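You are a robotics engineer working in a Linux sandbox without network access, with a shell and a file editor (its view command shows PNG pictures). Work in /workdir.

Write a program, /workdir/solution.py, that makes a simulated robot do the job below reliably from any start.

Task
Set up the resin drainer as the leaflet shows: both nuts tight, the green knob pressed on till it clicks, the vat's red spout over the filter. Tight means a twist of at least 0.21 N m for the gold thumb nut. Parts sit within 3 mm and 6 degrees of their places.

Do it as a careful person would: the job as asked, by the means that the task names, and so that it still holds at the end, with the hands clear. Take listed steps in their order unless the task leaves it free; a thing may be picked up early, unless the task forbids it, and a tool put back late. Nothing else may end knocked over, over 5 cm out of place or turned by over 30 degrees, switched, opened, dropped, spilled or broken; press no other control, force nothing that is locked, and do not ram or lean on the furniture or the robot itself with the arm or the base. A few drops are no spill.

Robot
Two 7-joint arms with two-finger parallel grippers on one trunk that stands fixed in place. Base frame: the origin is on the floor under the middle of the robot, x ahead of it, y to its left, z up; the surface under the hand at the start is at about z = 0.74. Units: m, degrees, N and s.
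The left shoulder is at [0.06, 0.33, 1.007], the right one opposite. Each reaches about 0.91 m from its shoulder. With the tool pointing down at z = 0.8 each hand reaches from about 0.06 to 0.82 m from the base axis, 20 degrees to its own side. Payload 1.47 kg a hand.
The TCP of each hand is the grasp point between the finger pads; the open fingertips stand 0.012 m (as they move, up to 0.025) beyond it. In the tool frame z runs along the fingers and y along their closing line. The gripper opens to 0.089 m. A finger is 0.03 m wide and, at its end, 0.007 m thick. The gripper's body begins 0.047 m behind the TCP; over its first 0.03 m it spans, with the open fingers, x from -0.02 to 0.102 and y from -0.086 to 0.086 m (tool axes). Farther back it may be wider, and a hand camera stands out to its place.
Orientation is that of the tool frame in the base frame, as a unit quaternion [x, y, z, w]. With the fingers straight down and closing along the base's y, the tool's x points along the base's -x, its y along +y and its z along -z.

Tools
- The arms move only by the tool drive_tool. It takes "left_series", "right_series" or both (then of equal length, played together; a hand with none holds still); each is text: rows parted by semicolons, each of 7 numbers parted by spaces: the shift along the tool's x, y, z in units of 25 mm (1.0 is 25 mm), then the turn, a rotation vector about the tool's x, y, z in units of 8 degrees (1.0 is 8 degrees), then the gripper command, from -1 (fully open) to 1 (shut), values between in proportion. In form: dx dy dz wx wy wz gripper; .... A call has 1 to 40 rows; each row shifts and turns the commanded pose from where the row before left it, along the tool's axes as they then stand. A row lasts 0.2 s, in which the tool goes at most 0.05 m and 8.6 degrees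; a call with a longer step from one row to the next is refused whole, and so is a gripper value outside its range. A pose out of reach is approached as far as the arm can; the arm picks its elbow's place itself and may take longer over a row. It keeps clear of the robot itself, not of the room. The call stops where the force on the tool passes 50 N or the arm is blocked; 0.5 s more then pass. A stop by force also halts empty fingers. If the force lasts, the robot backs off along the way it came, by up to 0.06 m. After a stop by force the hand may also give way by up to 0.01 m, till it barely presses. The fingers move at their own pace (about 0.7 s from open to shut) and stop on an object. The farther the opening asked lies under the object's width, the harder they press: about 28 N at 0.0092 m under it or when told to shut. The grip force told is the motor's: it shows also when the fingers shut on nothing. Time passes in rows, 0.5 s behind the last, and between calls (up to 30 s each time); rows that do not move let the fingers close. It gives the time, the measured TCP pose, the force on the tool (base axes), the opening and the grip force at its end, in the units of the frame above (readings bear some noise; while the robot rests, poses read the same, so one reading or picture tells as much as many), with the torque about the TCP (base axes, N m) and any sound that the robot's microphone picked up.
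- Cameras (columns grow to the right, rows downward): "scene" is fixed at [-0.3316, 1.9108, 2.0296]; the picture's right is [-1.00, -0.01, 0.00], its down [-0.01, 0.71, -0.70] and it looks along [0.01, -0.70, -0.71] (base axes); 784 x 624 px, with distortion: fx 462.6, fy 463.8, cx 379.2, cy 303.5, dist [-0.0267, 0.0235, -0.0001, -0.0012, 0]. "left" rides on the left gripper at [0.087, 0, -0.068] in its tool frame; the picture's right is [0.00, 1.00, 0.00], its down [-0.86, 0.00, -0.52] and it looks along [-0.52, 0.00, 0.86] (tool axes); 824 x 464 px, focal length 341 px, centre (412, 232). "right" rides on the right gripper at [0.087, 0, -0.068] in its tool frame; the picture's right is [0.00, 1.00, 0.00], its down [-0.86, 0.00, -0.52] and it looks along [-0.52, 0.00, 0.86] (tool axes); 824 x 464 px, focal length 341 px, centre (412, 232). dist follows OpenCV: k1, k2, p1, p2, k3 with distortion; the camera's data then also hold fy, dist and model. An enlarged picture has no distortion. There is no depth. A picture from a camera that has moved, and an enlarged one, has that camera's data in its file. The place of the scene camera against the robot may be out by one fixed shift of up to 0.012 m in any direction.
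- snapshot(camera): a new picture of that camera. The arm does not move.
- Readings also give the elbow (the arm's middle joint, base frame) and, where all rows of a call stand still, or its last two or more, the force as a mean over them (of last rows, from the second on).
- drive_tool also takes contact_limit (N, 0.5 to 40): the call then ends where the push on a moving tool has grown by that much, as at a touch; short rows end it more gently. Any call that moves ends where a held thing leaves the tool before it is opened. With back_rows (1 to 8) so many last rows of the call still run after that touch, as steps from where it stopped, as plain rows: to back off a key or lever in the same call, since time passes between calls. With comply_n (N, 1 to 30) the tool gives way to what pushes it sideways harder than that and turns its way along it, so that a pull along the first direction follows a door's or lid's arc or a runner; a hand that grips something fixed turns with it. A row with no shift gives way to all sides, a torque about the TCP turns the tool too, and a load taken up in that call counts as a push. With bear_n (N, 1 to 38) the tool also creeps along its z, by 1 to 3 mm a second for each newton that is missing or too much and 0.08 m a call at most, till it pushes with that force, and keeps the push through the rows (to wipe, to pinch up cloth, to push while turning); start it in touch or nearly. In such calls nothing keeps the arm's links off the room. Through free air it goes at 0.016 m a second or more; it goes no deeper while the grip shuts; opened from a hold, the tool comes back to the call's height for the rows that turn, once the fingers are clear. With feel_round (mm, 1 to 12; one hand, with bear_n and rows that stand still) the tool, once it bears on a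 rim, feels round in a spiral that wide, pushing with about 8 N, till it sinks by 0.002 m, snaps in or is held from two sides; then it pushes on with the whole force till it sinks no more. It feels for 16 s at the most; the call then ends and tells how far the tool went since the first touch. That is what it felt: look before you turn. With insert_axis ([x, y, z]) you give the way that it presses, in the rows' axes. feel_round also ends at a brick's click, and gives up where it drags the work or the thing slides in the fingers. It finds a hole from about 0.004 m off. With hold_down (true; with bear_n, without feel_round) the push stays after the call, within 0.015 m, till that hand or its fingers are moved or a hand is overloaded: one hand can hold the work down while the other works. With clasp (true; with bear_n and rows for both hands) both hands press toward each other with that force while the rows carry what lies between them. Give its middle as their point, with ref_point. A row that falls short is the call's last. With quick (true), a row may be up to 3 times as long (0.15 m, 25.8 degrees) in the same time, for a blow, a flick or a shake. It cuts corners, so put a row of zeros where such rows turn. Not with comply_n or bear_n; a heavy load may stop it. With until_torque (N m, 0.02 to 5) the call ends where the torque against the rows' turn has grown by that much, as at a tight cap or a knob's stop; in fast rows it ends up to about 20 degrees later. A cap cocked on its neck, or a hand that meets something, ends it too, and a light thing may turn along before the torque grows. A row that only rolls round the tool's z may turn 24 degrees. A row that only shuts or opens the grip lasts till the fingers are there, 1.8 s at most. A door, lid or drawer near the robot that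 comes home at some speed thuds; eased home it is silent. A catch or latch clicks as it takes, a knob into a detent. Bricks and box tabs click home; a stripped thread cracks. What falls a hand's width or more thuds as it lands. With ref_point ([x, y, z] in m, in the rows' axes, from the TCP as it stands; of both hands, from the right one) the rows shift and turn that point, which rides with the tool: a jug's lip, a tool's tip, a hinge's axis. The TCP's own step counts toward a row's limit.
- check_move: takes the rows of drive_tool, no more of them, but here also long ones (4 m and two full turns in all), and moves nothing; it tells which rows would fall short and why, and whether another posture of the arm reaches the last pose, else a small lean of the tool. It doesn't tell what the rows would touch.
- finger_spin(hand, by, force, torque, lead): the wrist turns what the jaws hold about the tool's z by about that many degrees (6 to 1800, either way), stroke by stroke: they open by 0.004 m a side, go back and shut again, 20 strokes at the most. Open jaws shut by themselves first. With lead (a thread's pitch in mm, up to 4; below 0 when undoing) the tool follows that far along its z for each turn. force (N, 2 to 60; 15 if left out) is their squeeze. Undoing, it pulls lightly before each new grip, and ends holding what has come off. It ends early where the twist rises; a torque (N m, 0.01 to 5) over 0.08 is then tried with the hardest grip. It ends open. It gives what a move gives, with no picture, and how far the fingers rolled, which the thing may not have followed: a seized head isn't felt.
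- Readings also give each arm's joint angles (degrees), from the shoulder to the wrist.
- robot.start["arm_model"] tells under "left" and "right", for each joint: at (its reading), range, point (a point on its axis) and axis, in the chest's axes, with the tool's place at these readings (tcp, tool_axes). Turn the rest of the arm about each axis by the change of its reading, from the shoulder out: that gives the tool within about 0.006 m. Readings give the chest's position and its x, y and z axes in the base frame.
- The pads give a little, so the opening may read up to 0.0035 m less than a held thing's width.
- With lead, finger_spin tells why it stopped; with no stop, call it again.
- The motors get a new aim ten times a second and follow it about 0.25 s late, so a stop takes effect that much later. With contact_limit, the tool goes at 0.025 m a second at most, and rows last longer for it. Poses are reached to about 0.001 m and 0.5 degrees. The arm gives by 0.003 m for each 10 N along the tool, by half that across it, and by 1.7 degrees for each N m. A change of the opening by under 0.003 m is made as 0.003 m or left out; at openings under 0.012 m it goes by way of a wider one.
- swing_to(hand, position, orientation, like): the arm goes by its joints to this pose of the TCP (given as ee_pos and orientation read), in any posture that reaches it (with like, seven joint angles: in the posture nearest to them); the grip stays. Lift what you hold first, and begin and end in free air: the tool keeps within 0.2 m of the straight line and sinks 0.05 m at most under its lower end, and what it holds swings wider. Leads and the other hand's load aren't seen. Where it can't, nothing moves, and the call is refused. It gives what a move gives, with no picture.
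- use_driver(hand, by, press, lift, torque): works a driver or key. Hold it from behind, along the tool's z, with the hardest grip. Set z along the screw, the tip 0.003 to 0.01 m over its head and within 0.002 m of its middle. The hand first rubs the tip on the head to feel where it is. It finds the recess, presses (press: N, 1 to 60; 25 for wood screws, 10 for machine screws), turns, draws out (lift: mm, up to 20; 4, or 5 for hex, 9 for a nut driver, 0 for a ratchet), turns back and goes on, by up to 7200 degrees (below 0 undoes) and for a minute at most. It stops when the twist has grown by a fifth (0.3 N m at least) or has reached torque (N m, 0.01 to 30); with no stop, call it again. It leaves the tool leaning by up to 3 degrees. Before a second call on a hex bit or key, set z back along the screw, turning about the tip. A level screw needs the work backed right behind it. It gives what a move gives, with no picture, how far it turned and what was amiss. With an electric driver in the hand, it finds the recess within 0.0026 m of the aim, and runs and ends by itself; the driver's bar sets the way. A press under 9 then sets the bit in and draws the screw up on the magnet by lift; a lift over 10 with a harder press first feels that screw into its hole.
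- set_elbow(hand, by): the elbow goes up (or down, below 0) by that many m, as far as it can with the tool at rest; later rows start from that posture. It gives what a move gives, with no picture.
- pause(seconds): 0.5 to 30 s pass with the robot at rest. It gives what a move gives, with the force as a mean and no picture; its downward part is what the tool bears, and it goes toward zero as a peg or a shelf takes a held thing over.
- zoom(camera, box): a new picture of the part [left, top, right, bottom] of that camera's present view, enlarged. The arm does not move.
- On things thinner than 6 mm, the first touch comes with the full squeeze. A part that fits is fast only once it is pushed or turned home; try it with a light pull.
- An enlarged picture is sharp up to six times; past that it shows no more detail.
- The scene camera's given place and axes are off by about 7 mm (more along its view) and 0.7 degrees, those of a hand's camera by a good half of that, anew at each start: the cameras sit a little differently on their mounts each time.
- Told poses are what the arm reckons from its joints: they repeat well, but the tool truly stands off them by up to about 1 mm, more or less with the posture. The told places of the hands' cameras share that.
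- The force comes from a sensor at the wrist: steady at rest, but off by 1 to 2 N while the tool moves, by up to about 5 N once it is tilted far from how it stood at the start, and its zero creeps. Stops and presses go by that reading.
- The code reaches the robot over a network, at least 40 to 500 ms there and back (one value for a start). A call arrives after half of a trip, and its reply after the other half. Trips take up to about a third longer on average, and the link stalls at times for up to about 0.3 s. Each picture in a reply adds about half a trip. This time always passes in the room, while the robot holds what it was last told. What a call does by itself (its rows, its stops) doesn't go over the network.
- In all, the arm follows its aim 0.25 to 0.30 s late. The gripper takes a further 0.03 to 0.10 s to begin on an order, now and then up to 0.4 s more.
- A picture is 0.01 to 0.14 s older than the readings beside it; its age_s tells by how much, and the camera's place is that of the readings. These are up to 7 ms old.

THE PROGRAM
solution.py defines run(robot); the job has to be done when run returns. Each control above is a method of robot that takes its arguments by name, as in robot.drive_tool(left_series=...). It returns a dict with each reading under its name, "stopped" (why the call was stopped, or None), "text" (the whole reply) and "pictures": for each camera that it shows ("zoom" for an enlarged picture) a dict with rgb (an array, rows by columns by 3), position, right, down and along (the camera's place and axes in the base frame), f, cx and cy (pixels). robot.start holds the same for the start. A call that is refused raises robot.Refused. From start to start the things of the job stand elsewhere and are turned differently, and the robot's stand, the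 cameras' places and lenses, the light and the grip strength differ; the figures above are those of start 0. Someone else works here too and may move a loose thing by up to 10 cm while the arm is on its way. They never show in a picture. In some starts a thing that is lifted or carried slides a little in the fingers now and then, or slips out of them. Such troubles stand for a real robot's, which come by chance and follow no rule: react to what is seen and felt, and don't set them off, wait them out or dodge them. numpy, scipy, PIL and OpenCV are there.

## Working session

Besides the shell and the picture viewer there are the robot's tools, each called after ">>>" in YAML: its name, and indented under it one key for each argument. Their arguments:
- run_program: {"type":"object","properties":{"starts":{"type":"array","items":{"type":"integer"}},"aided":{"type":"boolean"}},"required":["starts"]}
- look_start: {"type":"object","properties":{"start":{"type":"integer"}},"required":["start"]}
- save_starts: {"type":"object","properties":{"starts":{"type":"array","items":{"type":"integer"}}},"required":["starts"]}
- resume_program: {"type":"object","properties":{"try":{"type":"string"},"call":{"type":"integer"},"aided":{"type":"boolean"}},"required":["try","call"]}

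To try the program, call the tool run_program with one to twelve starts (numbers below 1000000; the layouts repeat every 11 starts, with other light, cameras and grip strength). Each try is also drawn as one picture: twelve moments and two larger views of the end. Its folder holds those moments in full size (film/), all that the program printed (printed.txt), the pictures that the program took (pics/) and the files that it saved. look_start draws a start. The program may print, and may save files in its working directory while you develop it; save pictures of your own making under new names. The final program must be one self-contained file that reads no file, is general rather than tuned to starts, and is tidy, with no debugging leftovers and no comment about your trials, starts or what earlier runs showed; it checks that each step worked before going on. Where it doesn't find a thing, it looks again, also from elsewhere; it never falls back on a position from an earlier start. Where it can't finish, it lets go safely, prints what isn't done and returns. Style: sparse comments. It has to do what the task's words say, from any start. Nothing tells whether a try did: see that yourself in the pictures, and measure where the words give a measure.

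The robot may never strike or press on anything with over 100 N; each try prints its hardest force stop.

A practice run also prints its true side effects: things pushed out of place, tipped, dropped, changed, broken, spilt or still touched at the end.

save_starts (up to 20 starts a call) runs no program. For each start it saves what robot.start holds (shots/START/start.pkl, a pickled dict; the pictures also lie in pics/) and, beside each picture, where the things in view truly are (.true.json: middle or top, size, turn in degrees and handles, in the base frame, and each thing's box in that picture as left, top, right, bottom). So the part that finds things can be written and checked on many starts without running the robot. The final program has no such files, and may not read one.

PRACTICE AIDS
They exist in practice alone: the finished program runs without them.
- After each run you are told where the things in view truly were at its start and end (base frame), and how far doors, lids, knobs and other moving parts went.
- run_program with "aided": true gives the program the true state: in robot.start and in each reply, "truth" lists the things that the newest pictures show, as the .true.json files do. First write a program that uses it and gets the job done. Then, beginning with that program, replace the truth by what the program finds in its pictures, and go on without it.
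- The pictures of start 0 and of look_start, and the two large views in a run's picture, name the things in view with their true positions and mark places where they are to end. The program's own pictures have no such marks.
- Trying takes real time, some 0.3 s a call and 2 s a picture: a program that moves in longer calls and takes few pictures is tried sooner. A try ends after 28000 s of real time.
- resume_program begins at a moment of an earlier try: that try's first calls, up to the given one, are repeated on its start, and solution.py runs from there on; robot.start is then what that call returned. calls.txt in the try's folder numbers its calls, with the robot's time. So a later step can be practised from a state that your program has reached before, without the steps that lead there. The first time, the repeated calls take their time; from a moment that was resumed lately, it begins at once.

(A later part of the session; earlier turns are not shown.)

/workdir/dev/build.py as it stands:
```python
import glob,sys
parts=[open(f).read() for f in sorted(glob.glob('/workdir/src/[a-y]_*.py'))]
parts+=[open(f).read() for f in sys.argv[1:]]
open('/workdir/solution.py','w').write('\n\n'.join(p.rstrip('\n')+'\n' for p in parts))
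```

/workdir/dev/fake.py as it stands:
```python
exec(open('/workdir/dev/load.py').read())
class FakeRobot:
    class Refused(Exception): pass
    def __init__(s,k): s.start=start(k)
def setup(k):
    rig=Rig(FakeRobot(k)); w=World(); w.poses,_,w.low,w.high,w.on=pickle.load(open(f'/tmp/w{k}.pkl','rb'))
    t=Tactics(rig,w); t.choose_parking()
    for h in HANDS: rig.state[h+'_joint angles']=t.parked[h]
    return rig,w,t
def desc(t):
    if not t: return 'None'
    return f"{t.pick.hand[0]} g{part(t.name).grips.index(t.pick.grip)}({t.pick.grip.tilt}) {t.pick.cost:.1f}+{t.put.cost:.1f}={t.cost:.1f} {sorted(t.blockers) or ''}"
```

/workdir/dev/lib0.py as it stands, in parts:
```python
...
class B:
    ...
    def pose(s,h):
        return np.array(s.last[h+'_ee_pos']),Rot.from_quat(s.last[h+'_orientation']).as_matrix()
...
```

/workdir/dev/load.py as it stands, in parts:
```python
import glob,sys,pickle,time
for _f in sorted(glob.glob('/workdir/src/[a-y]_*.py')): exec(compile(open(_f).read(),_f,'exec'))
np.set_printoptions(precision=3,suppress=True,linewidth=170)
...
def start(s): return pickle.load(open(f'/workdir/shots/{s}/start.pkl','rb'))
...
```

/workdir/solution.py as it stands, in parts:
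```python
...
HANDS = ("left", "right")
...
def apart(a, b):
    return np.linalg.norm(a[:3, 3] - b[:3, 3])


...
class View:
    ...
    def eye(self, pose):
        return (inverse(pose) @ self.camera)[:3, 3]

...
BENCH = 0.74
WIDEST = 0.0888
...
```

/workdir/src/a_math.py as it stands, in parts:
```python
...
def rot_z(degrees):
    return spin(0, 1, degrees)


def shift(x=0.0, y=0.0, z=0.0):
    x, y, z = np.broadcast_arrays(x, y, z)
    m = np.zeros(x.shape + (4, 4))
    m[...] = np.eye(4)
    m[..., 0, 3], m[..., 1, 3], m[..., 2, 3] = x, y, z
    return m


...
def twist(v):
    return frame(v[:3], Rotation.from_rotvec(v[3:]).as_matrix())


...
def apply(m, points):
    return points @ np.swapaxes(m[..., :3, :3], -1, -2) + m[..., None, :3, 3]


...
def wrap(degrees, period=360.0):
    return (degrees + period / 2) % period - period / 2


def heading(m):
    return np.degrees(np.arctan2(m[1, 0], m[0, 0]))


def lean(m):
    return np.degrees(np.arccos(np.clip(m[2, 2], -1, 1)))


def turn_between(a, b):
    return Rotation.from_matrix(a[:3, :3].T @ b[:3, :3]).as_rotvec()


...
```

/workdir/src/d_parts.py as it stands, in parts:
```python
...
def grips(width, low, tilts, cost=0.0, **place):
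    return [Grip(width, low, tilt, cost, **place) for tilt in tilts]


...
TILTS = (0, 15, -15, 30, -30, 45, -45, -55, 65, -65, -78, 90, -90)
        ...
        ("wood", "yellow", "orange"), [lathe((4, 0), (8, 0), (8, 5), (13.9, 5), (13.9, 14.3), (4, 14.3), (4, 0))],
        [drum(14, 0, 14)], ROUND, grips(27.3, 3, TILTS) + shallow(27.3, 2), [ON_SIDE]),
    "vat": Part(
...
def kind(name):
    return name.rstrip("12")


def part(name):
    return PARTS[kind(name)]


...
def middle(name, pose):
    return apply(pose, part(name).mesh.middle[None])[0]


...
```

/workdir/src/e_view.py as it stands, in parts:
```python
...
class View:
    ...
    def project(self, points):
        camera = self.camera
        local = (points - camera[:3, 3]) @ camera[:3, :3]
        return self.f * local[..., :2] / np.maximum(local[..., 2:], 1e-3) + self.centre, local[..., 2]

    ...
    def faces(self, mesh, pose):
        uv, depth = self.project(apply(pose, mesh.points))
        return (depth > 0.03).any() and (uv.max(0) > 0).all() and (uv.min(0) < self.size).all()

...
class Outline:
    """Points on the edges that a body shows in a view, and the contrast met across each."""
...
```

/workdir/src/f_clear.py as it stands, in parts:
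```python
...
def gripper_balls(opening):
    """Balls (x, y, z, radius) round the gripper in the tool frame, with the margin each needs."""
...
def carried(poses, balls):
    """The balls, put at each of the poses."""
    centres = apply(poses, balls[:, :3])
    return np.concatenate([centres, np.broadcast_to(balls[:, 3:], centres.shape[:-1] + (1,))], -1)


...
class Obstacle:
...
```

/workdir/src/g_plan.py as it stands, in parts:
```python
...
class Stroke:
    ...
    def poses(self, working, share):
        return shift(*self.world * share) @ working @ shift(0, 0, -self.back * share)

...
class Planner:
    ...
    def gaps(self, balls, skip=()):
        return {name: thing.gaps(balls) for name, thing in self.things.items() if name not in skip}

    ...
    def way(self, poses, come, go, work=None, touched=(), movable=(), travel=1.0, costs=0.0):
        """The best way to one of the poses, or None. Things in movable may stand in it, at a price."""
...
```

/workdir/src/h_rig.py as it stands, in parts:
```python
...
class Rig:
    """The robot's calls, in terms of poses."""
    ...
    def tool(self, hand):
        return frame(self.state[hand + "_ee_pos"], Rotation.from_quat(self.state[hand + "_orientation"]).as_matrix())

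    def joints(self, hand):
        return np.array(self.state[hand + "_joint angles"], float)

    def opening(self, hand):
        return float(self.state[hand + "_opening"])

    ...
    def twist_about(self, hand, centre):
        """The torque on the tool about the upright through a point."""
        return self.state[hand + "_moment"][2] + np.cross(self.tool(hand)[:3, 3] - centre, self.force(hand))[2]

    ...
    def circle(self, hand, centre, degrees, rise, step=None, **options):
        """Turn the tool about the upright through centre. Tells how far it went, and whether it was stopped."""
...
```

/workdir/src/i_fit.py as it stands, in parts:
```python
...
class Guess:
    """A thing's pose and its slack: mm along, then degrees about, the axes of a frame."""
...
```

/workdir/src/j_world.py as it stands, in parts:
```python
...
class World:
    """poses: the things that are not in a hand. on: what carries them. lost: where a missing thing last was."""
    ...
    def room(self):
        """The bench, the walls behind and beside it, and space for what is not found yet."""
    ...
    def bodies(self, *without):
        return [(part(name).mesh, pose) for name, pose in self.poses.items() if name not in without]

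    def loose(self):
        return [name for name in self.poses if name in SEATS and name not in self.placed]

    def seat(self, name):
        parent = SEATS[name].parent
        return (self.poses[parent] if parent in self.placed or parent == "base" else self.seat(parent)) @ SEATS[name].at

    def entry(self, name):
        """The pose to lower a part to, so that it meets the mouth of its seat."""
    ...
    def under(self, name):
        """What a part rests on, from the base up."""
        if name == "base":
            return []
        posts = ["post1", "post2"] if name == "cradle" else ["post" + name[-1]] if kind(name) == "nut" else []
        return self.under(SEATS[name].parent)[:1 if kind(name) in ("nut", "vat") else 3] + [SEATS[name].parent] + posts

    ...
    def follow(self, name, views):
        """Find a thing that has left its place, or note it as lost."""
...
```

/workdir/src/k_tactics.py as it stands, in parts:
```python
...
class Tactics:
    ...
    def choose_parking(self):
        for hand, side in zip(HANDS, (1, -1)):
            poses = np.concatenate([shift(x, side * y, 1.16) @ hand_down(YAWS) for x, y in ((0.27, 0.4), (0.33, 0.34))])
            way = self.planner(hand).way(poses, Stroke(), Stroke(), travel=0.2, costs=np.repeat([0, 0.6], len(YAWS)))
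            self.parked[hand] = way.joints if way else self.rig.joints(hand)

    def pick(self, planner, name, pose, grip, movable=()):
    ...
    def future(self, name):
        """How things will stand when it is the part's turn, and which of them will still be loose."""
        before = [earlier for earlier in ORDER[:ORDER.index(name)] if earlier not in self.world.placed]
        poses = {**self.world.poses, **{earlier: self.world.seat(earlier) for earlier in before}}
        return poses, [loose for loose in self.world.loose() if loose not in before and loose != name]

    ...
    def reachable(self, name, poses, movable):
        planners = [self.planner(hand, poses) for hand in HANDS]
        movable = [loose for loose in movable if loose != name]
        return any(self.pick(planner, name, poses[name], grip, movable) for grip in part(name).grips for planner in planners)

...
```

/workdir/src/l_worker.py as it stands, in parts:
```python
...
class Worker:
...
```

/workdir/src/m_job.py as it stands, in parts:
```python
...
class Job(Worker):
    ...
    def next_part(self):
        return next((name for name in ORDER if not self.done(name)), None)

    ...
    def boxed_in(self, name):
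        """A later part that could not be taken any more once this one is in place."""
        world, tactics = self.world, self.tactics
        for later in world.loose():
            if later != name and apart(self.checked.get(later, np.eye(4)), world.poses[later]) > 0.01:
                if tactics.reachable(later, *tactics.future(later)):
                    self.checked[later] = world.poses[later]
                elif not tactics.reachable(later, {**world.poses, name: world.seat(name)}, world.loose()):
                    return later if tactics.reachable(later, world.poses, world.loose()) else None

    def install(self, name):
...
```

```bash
        poses = np.concatenate([shift(*top[:3, 3]) @ rot_z(YAWS) @ pose for pose in tips])
        stroke, costs = Stroke(Z * 0.04, 0.0, 0.0), np.repeat(np.abs(tilts) / 15, len(YAWS))
        return cheapest(self.planner(hand).way(poses, stroke, stroke, "knob", ["roll", "spindle"], costs=costs)
                        for hand in HANDS)

    def wrench(self, name):
        """A way to take hold of a nut, and the angle that the hand can then turn it clockwise."""
        nut, best = shift(*self.world.poses[name][:3, 3]), (np.inf, None, 0)
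        for grip in part(name).grips[:len(MILD)]:
            for hand in HANDS:
                if grip.cost + 0.8 < best[0]:
                    way, sweep = self.planner(hand).sweep(nut, grip, name)
                    if way and way.cost + grip.cost + 300 / sweep < best[0]:
                        way.grip, best = grip, (way.cost + grip.cost + 300 / sweep, way, sweep)
        return best[1:]

    def spots(self''')
sub('g_plan.py','''    def clearance(self''','''    def sweep(self, centre, grip, work):
        """The way to where the hand can turn a gripped thing farthest clockwise about the upright, and that angle."""
        step, stroke = 7.5, Stroke(back=0.05, opening=grip.loose)
        poses = centre @ rot_z(-np.arange(0, 360, step)) @ grip.pose
        low = shift(0, 0, self.lowest(work) - centre[2, 3]) @ poses
        free = np.min(list(self.hand_gaps(low, stroke, work, ()).values()), axis=0) > 0
        k, q = self.chain.solve(poses, step=7.0, margin=13.0)
        k, q = k[free[k]], q[free[k]]
        alive, at, sweeps = np.arange(len(k)), q.copy(), np.zeros(len(k))
        for count in range(45):
            index, left = (k[alive] + count) % len(poses), 0.0
            if grip.tilt:
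                at, left = self.chain.follow(at, poses[index], 2)
            else:
                at[:, 6] += step * self.chain.sign[6] * (count > 0)
            sound = free[index] & (left < 5e-4) & (self.chain.room(at) > 12) & (at[:, 3] > 36)
            if count % 3 == 0 and sound.any():
                links = self.chain.links(at)
                sound &= self.own_gap(arm_balls(links), carried(links[3], gripper_balls(grip.loose)[:14])) > 0.005
                sound &= np.min(list(self.gaps(arm_balls(links)).values()), axis=0) > 0.004
            alive, at = alive[sound], at[sound]
            sweeps[alive] = count * step
            if not len(alive):
                break
        if not len(k) or sweeps.max() < 40:
            return None, 0
        cost = self.posture_cost(q, 0.5)
        for j in np.argsort(cost + 300 / np.maximum(sweeps, 1))[:20]:
            at, left = q[j:j + 1], 0.0
            for share in stroke.shares(0.02):
                at, left = self.chain.follow(at, stroke.poses(poses[k[j:j + 1]], share), 3)
            if left[0] < 5e-4 and self.chain.room(at[0]) > 8 and sweeps[j] >= 40:
                return Way(self.hand, k[j], poses[k[j]], stroke, stroke, at[0], cost[j], set()), sweeps[j]
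        return None, 0

    def clearance(self''')
sub('g_plan.py','''        low = shift(0, 0, self.lowest(work) - centre[2, 3]) @ poses
        free = np.min(list(self.hand_gaps(low, stroke, work, ()).values()), axis=0) > 0
''','''        free = np.min(list(self.hand_gaps(poses, stroke, work, ()).values()), axis=0) > 0
''')
sub('k_tactics.py','''        nut, best = shift(*self.world.poses[name][:3, 3]), (np.inf, None, 0)
        for grip in part(name).grips[:len(MILD)]:
            for hand in HANDS:
                if grip.cost + 0.8 < best[0]:
                    way, sweep = self.planner(hand).sweep(nut, grip, name)
''','''        seat, best = self.world.seat(name), (np.inf, None, 0)
        for grip in part(name).grips[:len(MILD)]:
            for hand in HANDS:
                if grip.cost + 0.8 < best[0]:
                    way, sweep = self.planner(hand, {**self.world.poses, name: seat}).sweep(shift(*seat[:3, 3]), grip, name)
''')
sub('m_job.py','''        offset = inverse(world.poses[name]) @ way.pose
        self.reach(name, way)
''','''        world.poses[name] = shift(*world.poses[name][:3, 3])
        way.pose = shift(*(world.poses[name] - world.seat(name))[:3, 3]) @ way.pose
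        offset = inverse(world.poses[name]) @ way.pose
        self.reach(name, way)
''')
sub('j_world.py','''            pose = pose if slack or kind(name) == "nut" else self.seat(name)
''','''            pose = pose if slack or kind(name) in ("nut", "knob") else self.seat(name)
''')
sub('d_parts.py','''(0.7, 0.7, 0.7, 0.5, 0.5, 0)),
    "nut2": Seat("cradle", mm(92, 0, 7.3), 14, (0.7, 0.7, 0.7, 0.5, 0.5, 0)),''','''(1, 1, 0.5, 0, 0, 0)),
    "nut2": Seat("cradle", mm(92, 0, 7.3), 14, (1, 1, 0.5, 0, 0, 0)),''')
sub('d_parts.py','''11, (0.7, 0.7, 1, 0.5, 0.5, 0))''','''11, (1, 1, 0.5, 0, 0, 0))''')
E
cat > dev/t_wrench.py <<'E'
exec(open('/workdir/dev/fake.py').read())
for k in map(int,sys.argv[1:]):
    rig,w,t=setup(k); o=[]
    if k==1:
        w.poses['cap']=w.seat('cap'); w.placed.add('cap'); o.append('funnel '+desc(t.to_seat('funnel'))+' / '+desc(t.to_spot('funnel')))
    for n in ORDER[:8]: w.poses[n]=w.seat(n); w.placed.add(n)
    a=t.press(w.poses['knob']@mm(z=19)); o.append(f'press {a.hand[0]} {180-lean(a.pose):.0f} {a.cost:.1f}')
    for n in ORDER[8:-1]: w.poses[n]=w.seat(n); w.placed.add(n)
    for n in('nut1','nut2'):
        t0=time.time(); a,s=t.wrench(n); o.append(f'{n} {a.hand[0]} tilt {a.grip.tilt} sweep {s} {a.cost:.1f} [{time.time()-t0:.0f}s]' if a else n+' None')
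    print(k,' | '.join(o),flush=True)
E
export OMP_NUM_THREADS=1; python3 dev/t_wrench.py 0 1 2 3 4 5 6 7 8 9 10
```

```text
0 press r 0 0.4 | nut1 r tilt 0 sweep 157.5 0.6 [1s] | nut2 r tilt 0 sweep 157.5 0.3 [1s]
1 funnel l g13(45) 4.0+0.5=4.5  / l g13(45) 4.0+0.5=5.4  | press r 0 0.4 | nut1 l tilt -15 sweep 90.0 0.4 [1s] | nut2 r tilt 0 sweep 150.0 0.5 [1s]
2 press l 0 0.3 | nut1 r tilt 0 sweep 150.0 0.4 [1s] | nut2 r tilt 0 sweep 150.0 0.2 [1s]
3 press r 0 0.4 | nut1 r tilt 0 sweep 150.0 0.2 [2s] | nut2 r tilt 0 sweep 150.0 0.3 [1s]
4 press l 0 0.5 | nut1 r tilt 0 sweep 150.0 0.5 [2s] | nut2 l tilt 0 sweep 150.0 0.6 [1s]
5 press r 0 0.5 | nut1 l tilt 0 sweep 150.0 0.4 [1s] | nut2 r tilt -15 sweep 97.5 0.6 [1s]
6 press r 0 0.5 | nut1 l tilt -15 sweep 105.0 0.5 [1s] | nut2 r tilt -15 sweep 97.5 0.7 [1s]
7 press r 0 0.5 | nut1 l tilt 0 sweep 150.0 0.3 [1s] | nut2 r tilt 0 sweep 150.0 0.4 [1s]
8 press r 0 0.3 | nut1 r tilt 0 sweep 150.0 0.3 [1s] | nut2 r tilt 0 sweep 150.0 0.2 [2s]
9 press r 0 0.4 | nut1 r tilt 0 sweep 150.0 0.4 [2s] | nut2 r tilt 0 sweep 150.0 0.3 [1s]
10 press r 0 0.8 | nut1 r tilt 0 sweep 157.5 0.3 [1s] | nut2 l tilt -15 sweep 105.0 0.7 [0s]
```

```bash
cd /workdir && wc -l src/*.py && export OMP_NUM_THREADS=1 && python3 - <<'E'
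exec(open('/workdir/dev/fake.py').read())
rig,w,t=setup(0)
for n in ORDER[:-1]: w.poses[n]=w.seat(n); w.placed.add(n)
g=part('nut').grips[0]; c=shift(*w.seat('nut2')[:3,3]); P=c@rot_z(np.arange(0,360,15))@g.pose
for op in (g.loose,0.034,g.width):
    B=gripper_balls(op); ob=Obstacle(part('cradle').solids,w.poses['cradle'])
    G=np.array([ob.gaps(carried(P,B[i:i+1])) for i in range(len(B))])*1000
    print(op,G.min(0).round(0)); i=G.min(1).argmin(); print(i,B[i]*1000)
E
```

```text
   108 src/a_math.py
    87 src/b_kin.py
   105 src/c_shape.py
   212 src/d_parts.py
   199 src/e_view.py
    71 src/f_clear.py
   207 src/g_plan.py
   120 src/h_rig.py
   187 src/i_fit.py
   212 src/j_world.py
   169 src/k_tactics.py
   277 src/l_worker.py
   177 src/m_job.py
  2131 total
0.0373 [ 2.  3.  2.  2.  2.  2.  0. -0.  1.  2.  2.  2.  2.  3.  2.  2.  2.  2.  0. -0.  1.  2.  2.  2.]
27 [  0.     26.65  -25.853  15.   ]
0.034 [2. 2. 2. 2. 2. 2. 1. 1. 2. 2. 2. 2. 2. 2. 2. 2. 2. 2. 1. 1. 2. 2. 2. 2.]
28 [  0.     35.57  -35.143  15.   ]
0.0273 [1. 1. 1. 1. 1. 1. 1. 1. 1. 1. 1. 1. 1. 1. 1. 1. 1. 1. 1. 1. 1. 1. 1. 1.]
28 [  0.     32.472 -34.164  15.   ]
```

```bash
cd /workdir && df -h /workdir | tail -1 && du -sh runs && ls runs/009_start0/pics | head -5 && python3 - <<'E'
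def sub(f,a,b,n=1):
    f='/workdir/src/'+f; s=open(f).read(); assert s.count(a)>=1,(f,a); open(f,'w').write(s.replace(a,b,n))
sub('d_parts.py','grips(27.3, 3, TILTS)','grips(27.3, 5, TILTS)')
sub('g_plan.py','stroke, work, ()).values()), axis=0) > 0\n','stroke, work, ()).values()), axis=0) > -0.0005\n')
E
cat > dev/debug.py <<'E'
import pickle, time, traceback, functools, json
np.set_printoptions(precision=2, suppress=True, linewidth=220)
LOG = open('log.txt', 'a'); D = dict(clock=0, n=0, pic=0, depth=0, job=None, truth=[], t0=time.time())
def log(*a): print(f"{D['clock']:6.1f}", ' ' * D['depth'], *a, file=LOG, flush=True)
_print = print
def print(*a): log('PRINT', *a); _print(f"{D['clock']:.0f}", *a)
NAMES = {'drainer base':'base','square post':'post','small brown bottle':'bottle','blue funnel':'funnel','pink filter':'filter','yellow cradle':'cradle','small black vat':'vat','orange scraper':'scraper','red bottle top':'cap','wooden spindle':'spindle','short paper roll':'roll','gold thumb nut':'nut','green knob':'knob','wooden parts block':'block','leaflet':'leaflet'}
def vs_truth(name, pose):
    p = apply(pose, part(name).mesh.points); c = middle(name, pose)
    ts = [t for t in D['truth'] if NAMES.get(t['name']) == kind(name)]
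    if not ts: return ''
    t = min(ts, key=lambda t: np.linalg.norm(np.array(t['centre']) - c))
    return f"T{((c - t['centre']) * 1000).round(1)} tilt {lean(pose):.1f}/{t['tilt']}" + ('' if part(name).round else f" yaw {wrap(heading(pose) - t['yaw'], 360 / part(name).symmetry):.1f}")
def dd(a, b, name):
    return f"d{((middle(name, b) - middle(name, a)) * 1000).round(1)} {np.degrees(np.linalg.norm(turn_between(a, b))):.1f}deg"
_call = Rig.call
def call(self, name, **k):
    r = _call(self, name, **k); D['clock'] = r.get('clock', D['clock']); D['n'] += 1
    if 'truth' in r and r.get('pictures'): D['truth'] = r['truth']
    h = k.get('hand') or k.get('camera') or ('left' if 'left_series' in k else 'right')
    if name not in ('snapshot', 'zoom'):
        rows = k.get(h + '_series', '').count(';') + 1; o = {a: b for a, b in k.items() if a in ('contact_limit', 'until_torque')}
        log(f"#{D['n']}", name[:5], h[0], rows if name == 'drive_tool' else '', o or '', 'p', (np.array(r[h + '_ee_pos']) * 1000).round(1), 'F', r[h + '_ft_force'], 'M', r[h + '_moment'], 'w', round(r[h + '_opening'] * 1000, 1), r[h + '_grasp_force'],
            'q', np.array(r[h + '_joint angles']).round().astype(int).tolist() if name == 'swing_to' or 'until_torque' in k else '', ('STOP ' + r['stopped'][:110]) if r.get('stopped') else '', ('HEARD ' + str(r['heard'])) if r.get('heard') else '')
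    return r
Rig.call = call
_view = Rig.view
def view(self, hand, picture):
    v = _view(self, hand, picture); D['pic'] += 1; v.id, v.hand, v.opening, v.call = D['pic'], hand, self.opening(hand), D['n']; return v
Rig.view = view
def keep(v, tag):
    j = D['job']; bodies = j.world.bodies('leaflet') + v.screens[1:]
    im = np.clip(v.rgb * 1.25, 0, 255).astype('u1')
    for i, (m, p) in enumerate(bodies):
        if v.faces(m, p):
            o = Outline(v, m, p, bodies[:i] + bodies[i + 1:], 90)
            for u in v.project(apply(p, o.local))[0]: cv2.circle(im, (int(round(u[0])), int(round(u[1]))), 1, (255, 255, 0) if i >= len(j.world.bodies('leaflet')) else (0, 255, 255), -1)
    cv2.imwrite(f'v{v.id:03d}_{tag}.jpg', im[..., ::-1], [1, 85])
    pickle.dump(dict(call=v.call, told=v.told, f=v.f, centre=v.centre, hand=v.hand, tool=v.tool, opening=v.opening, arm=v.arm, mount=v.lens.mount, green=v.lens.green, poses=dict(j.world.poses), placed=set(j.world.placed), on=dict(j.world.on), low=j.world.low, high=j.world.high,
                     held=j.held and (j.held.name, j.held.pose, part(j.held.name).grips.index(j.held.grip)), truth=D['truth'], joints={h: j.rig.joints(h) for h in HANDS}), open(f'v{v.id:03d}.pkl', 'wb'))
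def trace(cls, name, before=None, after=None):
    f = getattr(cls, name)
    def g(self, *a, **k):
        if isinstance(self, Worker): D['job'] = self
        if before: log('>', name, before(self, *a, **k)); D['depth'] += 1
        t = time.process_time()
        try: r = f(self, *a, **k)
        finally:
            if before: D['depth'] -= 1
        if after:
            s = after(self, r, *a, **k)
            if s is not None: log('<', name, s, f'[{time.process_time() - t:.0f}s]' if time.process_time() - t > 2 else '')
        return r
    setattr(cls, name, g)
def desc(t): return 'None' if not t else f"{t.name} {t.pick.hand[0]} g{part(t.name).grips.index(t.pick.grip)}({t.pick.grip.tilt}) {t.pick.cost:.1f}+{t.put.cost:.1f}={t.cost:.1f} {sorted(t.blockers) or ''} to {t.goal[:2, 3].round(3)}"
for n in ('install', 'set_aside', 'screw', 'search'): trace(Job, n, lambda s, name, *a, **k: '==== ' + name)
for n in ('press_knob', 'put_away', 'insert', 'set_down', 'finish', 'release'): trace(Job, n, lambda s, *a, **k: '==')
trace(Job, 'fetch', lambda s, t, *a: desc(t))
trace(Job, 'survey', lambda s: '', lambda s, r: (sorted(s.world.lost), [np.r_[l.mount[:3, 3] * 1000, np.degrees(turn_between(np.eye(4), l.mount))].round(1).tolist() for l in s.rig.lens.values()], s.world.low, s.world.high))
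trace(Job, 'lower', None, lambda s, r, goal, *a: f"height {r * 1000:.1f} off {((s.rig.tool(s.held.hand) @ s.held.pose - goal)[:2, 3] * 1000).round(1)}")
trace(Job, 'tighten', None, lambda s, r, *a: r)
trace(Job, 'confirm', None, lambda s, r, hand, name: f"{name} seat {dd(s.world.seat(name), s.world.poses[name], name)}")
trace(Tactics, 'wrench', None, lambda s, r, name: r[0] and (r[0].hand, r[0].grip.tilt, r[1]))
trace(World, 'find', None, lambda s, r, name, *a, **k: f"{name} {r:.2f} " + (f"{middle(name, s.poses[name]).round(3)} on {s.on.get(name)} {vs_truth(name, s.poses[name])}" if name in s.poses else ''))
trace(Rig, 'circle', None, lambda s, r, h, c, *a, **k: f"{r[0]:.1f} {r[1]} twist {s.twist_about(h, c):.3f}")
_sup = Guess.support; _tint = tint
def support(self): r = _sup(self); D.setdefault('sup', []).append(round(float(r), 2)); D['npts'] = sum(len(o.local) for o in self.outlines); return r
def tint(*a): D['tint'] = r = _tint(*a); return r
Guess.support = support
_refit = World.refit
def refit(self, name, views, slack=None):
    a = self.poses[name]; D['sup'] = []; r = _refit(self, name, views, slack)
    if r is not None or slack: log(' refit', f'v{views[0].id}', name, r, D['sup'], D.get('npts'), 'tint %.2f %.2f %d' % D['tint'], dd(a, self.poses[name], name), vs_truth(name, self.poses[name]))
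    return r
World.refit = refit
_fh = Worker.fit_held
def fit_held(self, view):
    h = self.held; a = h.pose; D['sup'] = []; _fh(self, view)
    log(' held', f'v{view.id}', h.name, D['sup'], D.get('npts'), dd(a, h.pose, h.name), vs_truth(h.name, view.tool @ h.pose))
Worker.fit_held = fit_held
_pic = Worker.picture
def flush():
    if D.get('last'): keep(*D['last']); D['last'] = None
def picture(self, hand, close=None):
    flush(); v = _pic(self, hand, close); D['last'] = v, (self.held.name if self.held else 'look') + ('_z' if close is not None else ''); return v
Worker.picture = picture
_call2 = Rig.call
def call2(self, name, **k):
    flush(); return _call2(self, name, **k)
Rig.call = call2
_run = run
def run(robot):
    try: _run(robot)
    except Exception:
        log(traceback.format_exc()); raise
    finally: log('real', round(time.time() - D['t0']), 'cpu', round(time.process_time()), 'calls', D['n'], 'pics', D['pic'])
E
cat > dev/t_dry.py <<'E'
# kinematic dry run: no vision, no physics beyond seats
exec(open('/workdir/dev/fake.py').read())
import os; os.makedirs('/tmp/dry',exist_ok=True)
class Dry(FakeRobot):
    def __init__(s,k):
        s.start=start(k); s.st={a:b for a,b in s.start.items() if a!='pictures'}; s.n=0; s.turn={}
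        r=Rig(s); s.chain=r.chain; s.minroom=99
        for h in HANDS: s.set(h,r.joints(h))
    def set(s,h,q):
        T=s.chain[h].tool(q); s.st.update({h+'_joint angles':q.tolist(),h+'_ee_pos':T[:3,3].tolist(),h+'_orientation':Rotation.from_matrix(T[:3,:3]).as_quat().tolist()}); s.minroom=min(s.minroom,s.chain[h].room(q))
    def swing_to(s,hand,position,orientation,like): s.set(hand,np.array(like)); s.st['clock']+=3; return dict(s.st,stopped=None)
    def drive_tool(s,**k):
        h='left' if 'left_series' in k else 'right'; rows=np.array([r.split() for r in k[h+'_series'].split(';')],float); assert len(rows)<=40
        q=np.array(s.st[h+'_joint angles']); T=s.chain[h].tool(q); j=s.job; stop=None; heard=None; mz=0
        for r in rows:
            v=np.r_[r[:3]*.025,np.radians(r[3:6]*8)]; roll=abs(r[3:5]).max()<1e-4 and abs(r[5])>0
            assert np.linalg.norm(v[:3])<=.05 and np.linalg.norm(r[3:6])*8<=(24 if roll else 8.6)
            N=T@twist(v)
            if j.held and 'contact_limit' in k and N[2,3]<T[2,3]:
                n=j.held.name; P=N@j.held.pose; floor=s.floor(n,P)
                if P[2,3]<floor: N=shift(0,0,floor-P[2,3])@N; stop='touch'
            if not j.held and k.get('contact_limit',0)==26: heard='snap'
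            if roll: q[6]+=r[5]*8*s.chain[h].sign[6]
            q,left=s.chain[h].follow(q[None],N[None]); q=q[0]; assert left[0]<.002,left
            if 'until_torque' in k: s.turn[j.next_part()]=s.turn.get(j.next_part(),0)+np.linalg.norm(r[3:6])*8
            if s.turn.get(j.next_part(),0)>2200 and 'until_torque' in k: stop='torque'
            T=N; s.st['clock']+=.2; s.set(h,q)
            if stop: break
        if s.turn.get(j.next_part(),0)>2200 and not stop and abs(rows[0,3:6]).max()>0: mz=s.st[h+'_moment'][2]+.1
        s.st[h+'_moment']=[0,0,mz]
        w=(1-rows[-1,6])/2*WIDEST; s.st['clock']+=1
        s.st[h+'_opening']=max(w,s.width(h,T)); return dict(s.st,stopped=stop,heard=heard)
    def floor(s,n,P):
        w=s.job.world
        if np.linalg.norm((P-w.seat(n))[:2,3])<.01 and all(u in w.placed or u=='base' for u in w.under(n)): return w.entry(n)[2,3]
        return P[2,3]-apply(P,part(n).mesh.points)[:,2].min()+BENCH
    def width(s,h,T):
        j=s.job
        if j.held and j.held.hand==h: return j.held.grip.width
        g=getattr(j,'gw',None)
        return g[1] if g and np.linalg.norm(g[0]-T[:3,3])<.025 else 0
class V: pass
def survey_(self):
    w=self.world; w.poses,_,w.low,w.high,w.on=pickle.load(open(f'/tmp/w{K}.pkl','rb')); self.tactics.choose_parking(); self.rig.robot.job=self
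Worker.survey=survey_; Worker.look=lambda *a,**k:None; Worker.picture=lambda *a,**k:None; World.refit=lambda *a,**k:True
_reach=Worker.reach
def reach(self,name,way): self.gw=(way.pose[:3,3],way.grip.width); return _reach(self,name,way)
Worker.reach=reach
_fetch=Job.fetch
def fetch(self,t,*a):
    if t.cost>4 or a: print('   ',t.name,desc(t),t.goal[:2,3].round(2),flush=True)
    return _fetch(self,t,*a)
Job.fetch=fetch
for K in map(int,sys.argv[1:]):
    t0=time.time(); r=Dry(K); print('==',K); run(r); print('   clock',round(r.st['clock']),'cpu',round(time.time()-t0),'room',round(r.minroom),flush=True)
E
export OMP_NUM_THREADS=1; time (timeout 540 python3 dev/t_dry.py 0 1 2 3 4 > /tmp/a.txt 2>&1 & timeout 540 python3 dev/t_dry.py 5 6 7 8 9 10 > /tmp/b.txt 2>&1; wait); cat /tmp/a.txt /tmp/b.txt | cut -c1-150 | uniq -c | head -120
```

```text
/dev/vda        252G  2.6G   79G   4% /
990M	runs
000_left.json
000_left.png
000_right.json
000_right.png
000_scene.json
      1 == 0
      1     cap l g6(-45) 14.0+0.8=14.8 ['funnel', 'post1'] [0.64 0.04]
      1     funnel l g4(-30) 1.9+0.5=3.2  [0.35 0.16]
      1     cap l g6(-45) 9.0+0.8=9.7 ['post1'] [0.64 0.04]
      1     post1 l g1(15) 1.0+0.5=2.9  [0.31 0.32]
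      1     cap l g16(-55) 5.0+0.5=5.5  [0.64 0.04]
      1 The drainer is set up.
      1    clock 858 cpu 17 room 17
      1 == 1
      1     funnel l g13(45) 3.8+0.5=4.3  [ 0.62 -0.11]
      1     filter l g6(-45) 8.0+0.9=8.8 ['post1'] [ 0.62 -0.11]
      1     post1 l g0(0) 0.4+0.4=2.2  [0.37 0.44]
      1     filter l g6(-45) 3.2+0.9=4.1  [ 0.62 -0.11]
     11 the vat can't be moved; trying again
      1 Not done: vat
      1    clock 830 cpu 44 room 16
      1 == 2
      1     knob l g6(-45) 7.6+1.4=9.0 ['post2'] [0.45 0.04]
      1     post2 l g0(0) 0.3+0.4=1.5  [0.39 0.4 ]
      1     knob l g6(-45) 2.7+1.3=4.1  [0.45 0.04]
      1 The drainer is set up.
      1    clock 711 cpu 13 room 16
      1 == 3
      1     vat l g42(25) 1.9+0.6=4.1  [ 0.54 -0.28]
      1 The drainer is set up.
      1    clock 712 cpu 24 room 16
      1 == 4
      1 The drainer is set up.
      1    clock 687 cpu 10 room 16
      1 == 5
      1     cap l g14(-45) 9.3+1.4=10.7 ['post1'] [0.6  0.12]
      1     post1 l g0(0) 0.7+0.4=2.0  [0.31 0.04]
      1     cap l g14(-45) 4.7+1.2=5.9  [0.6  0.12]
      1 The drainer is set up.
      1    clock 846 cpu 15 room 16
      1 == 6
      1 The drainer is set up.
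      1    clock 960 cpu 15 room 30
      1 == 7
      1 The drainer is set up.
      1    clock 693 cpu 11 room 16
      1 == 8
      1     cap l g6(-45) 3.6+0.5=4.1  [ 0.58 -0.09]
      1     roll l g7(-55) 8.6+0.7=9.3 ['post2'] [ 0.42 -0.12]
      1     post2 l g0(0) 0.5+0.4=1.7  [0.41 0.14]
      1     roll l g8(65) 4.1+0.6=4.6  [ 0.42 -0.12]
      1 The drainer is set up.
      1    clock 717 cpu 15 room 16
      1 == 9
      1 The drainer is set up.
      1    clock 686 cpu 11 room 16
      1 == 10
      1     cap l g6(-45) 5.2+0.6=5.8  [ 0.52 -0.04]
      1 The drainer is set up.
      1    clock 825 cpu 10 room 16
real	1m47.739s
user	3m2.048s
sys	0m0.969s
```

```bash
cd /workdir && python3 - <<'E'
def sub(f,a,b,n=1):
    f='/workdir/src/'+f; s=open(f).read(); assert s.count(a)>=1,(f,a); open(f,'w').write(s.replace(a,b,n))
sub('m_job.py','''        for later in world.loose():
            if later != name and apart(self.checked.get(later, np.eye(4)), world.poses[later]) > 0.01:
                if tactics.reachable(later, *tactics.future(later)):
                    self.checked[later] = world.poses[later]
                elif not tactics.reachable(later, {**world.poses, name: world.seat(name)}, world.loose()):
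                    return later if tactics.reachable(later, world.poses, world.loose()) else None
''','''        others = [later for later in world.loose() if later != name]
        for later in others:
            if apart(self.checked.get(later, np.eye(4)), world.poses[later]) > 0.01:
                if tactics.reachable(later, *tactics.future(later)):
                    self.checked[later] = world.poses[later]
                elif (not tactics.reachable(later, {**world.poses, name: world.seat(name)}, others)
                      and tactics.reachable(later, world.poses, world.loose())):
                    return later
''')
E
export OMP_NUM_THREADS=1; timeout 300 python3 dev/t_dry.py 1 2>&1 | cut -c1-150 | uniq -c; python3 dev/build.py dev/debug.py; python3 -m py_compile solution.py && echo ok
```

```text
      1 == 1
      1     vat r g87(-45) 3.1+0.6=5.2  [ 0.39 -0.19]
      1     funnel l g14(-45) 3.8+0.5=4.3  [ 0.62 -0.11]
      1     filter l g6(-45) 7.9+0.9=8.8 ['post1'] [ 0.62 -0.11]
      1     post1 l g0(0) 0.4+0.4=2.3  [0.37 0.44]
      1     filter l g6(-45) 3.2+0.9=4.1  [ 0.62 -0.11]
      1 The drainer is set up.
      1    clock 896 cpu 30 room 16
ok
```

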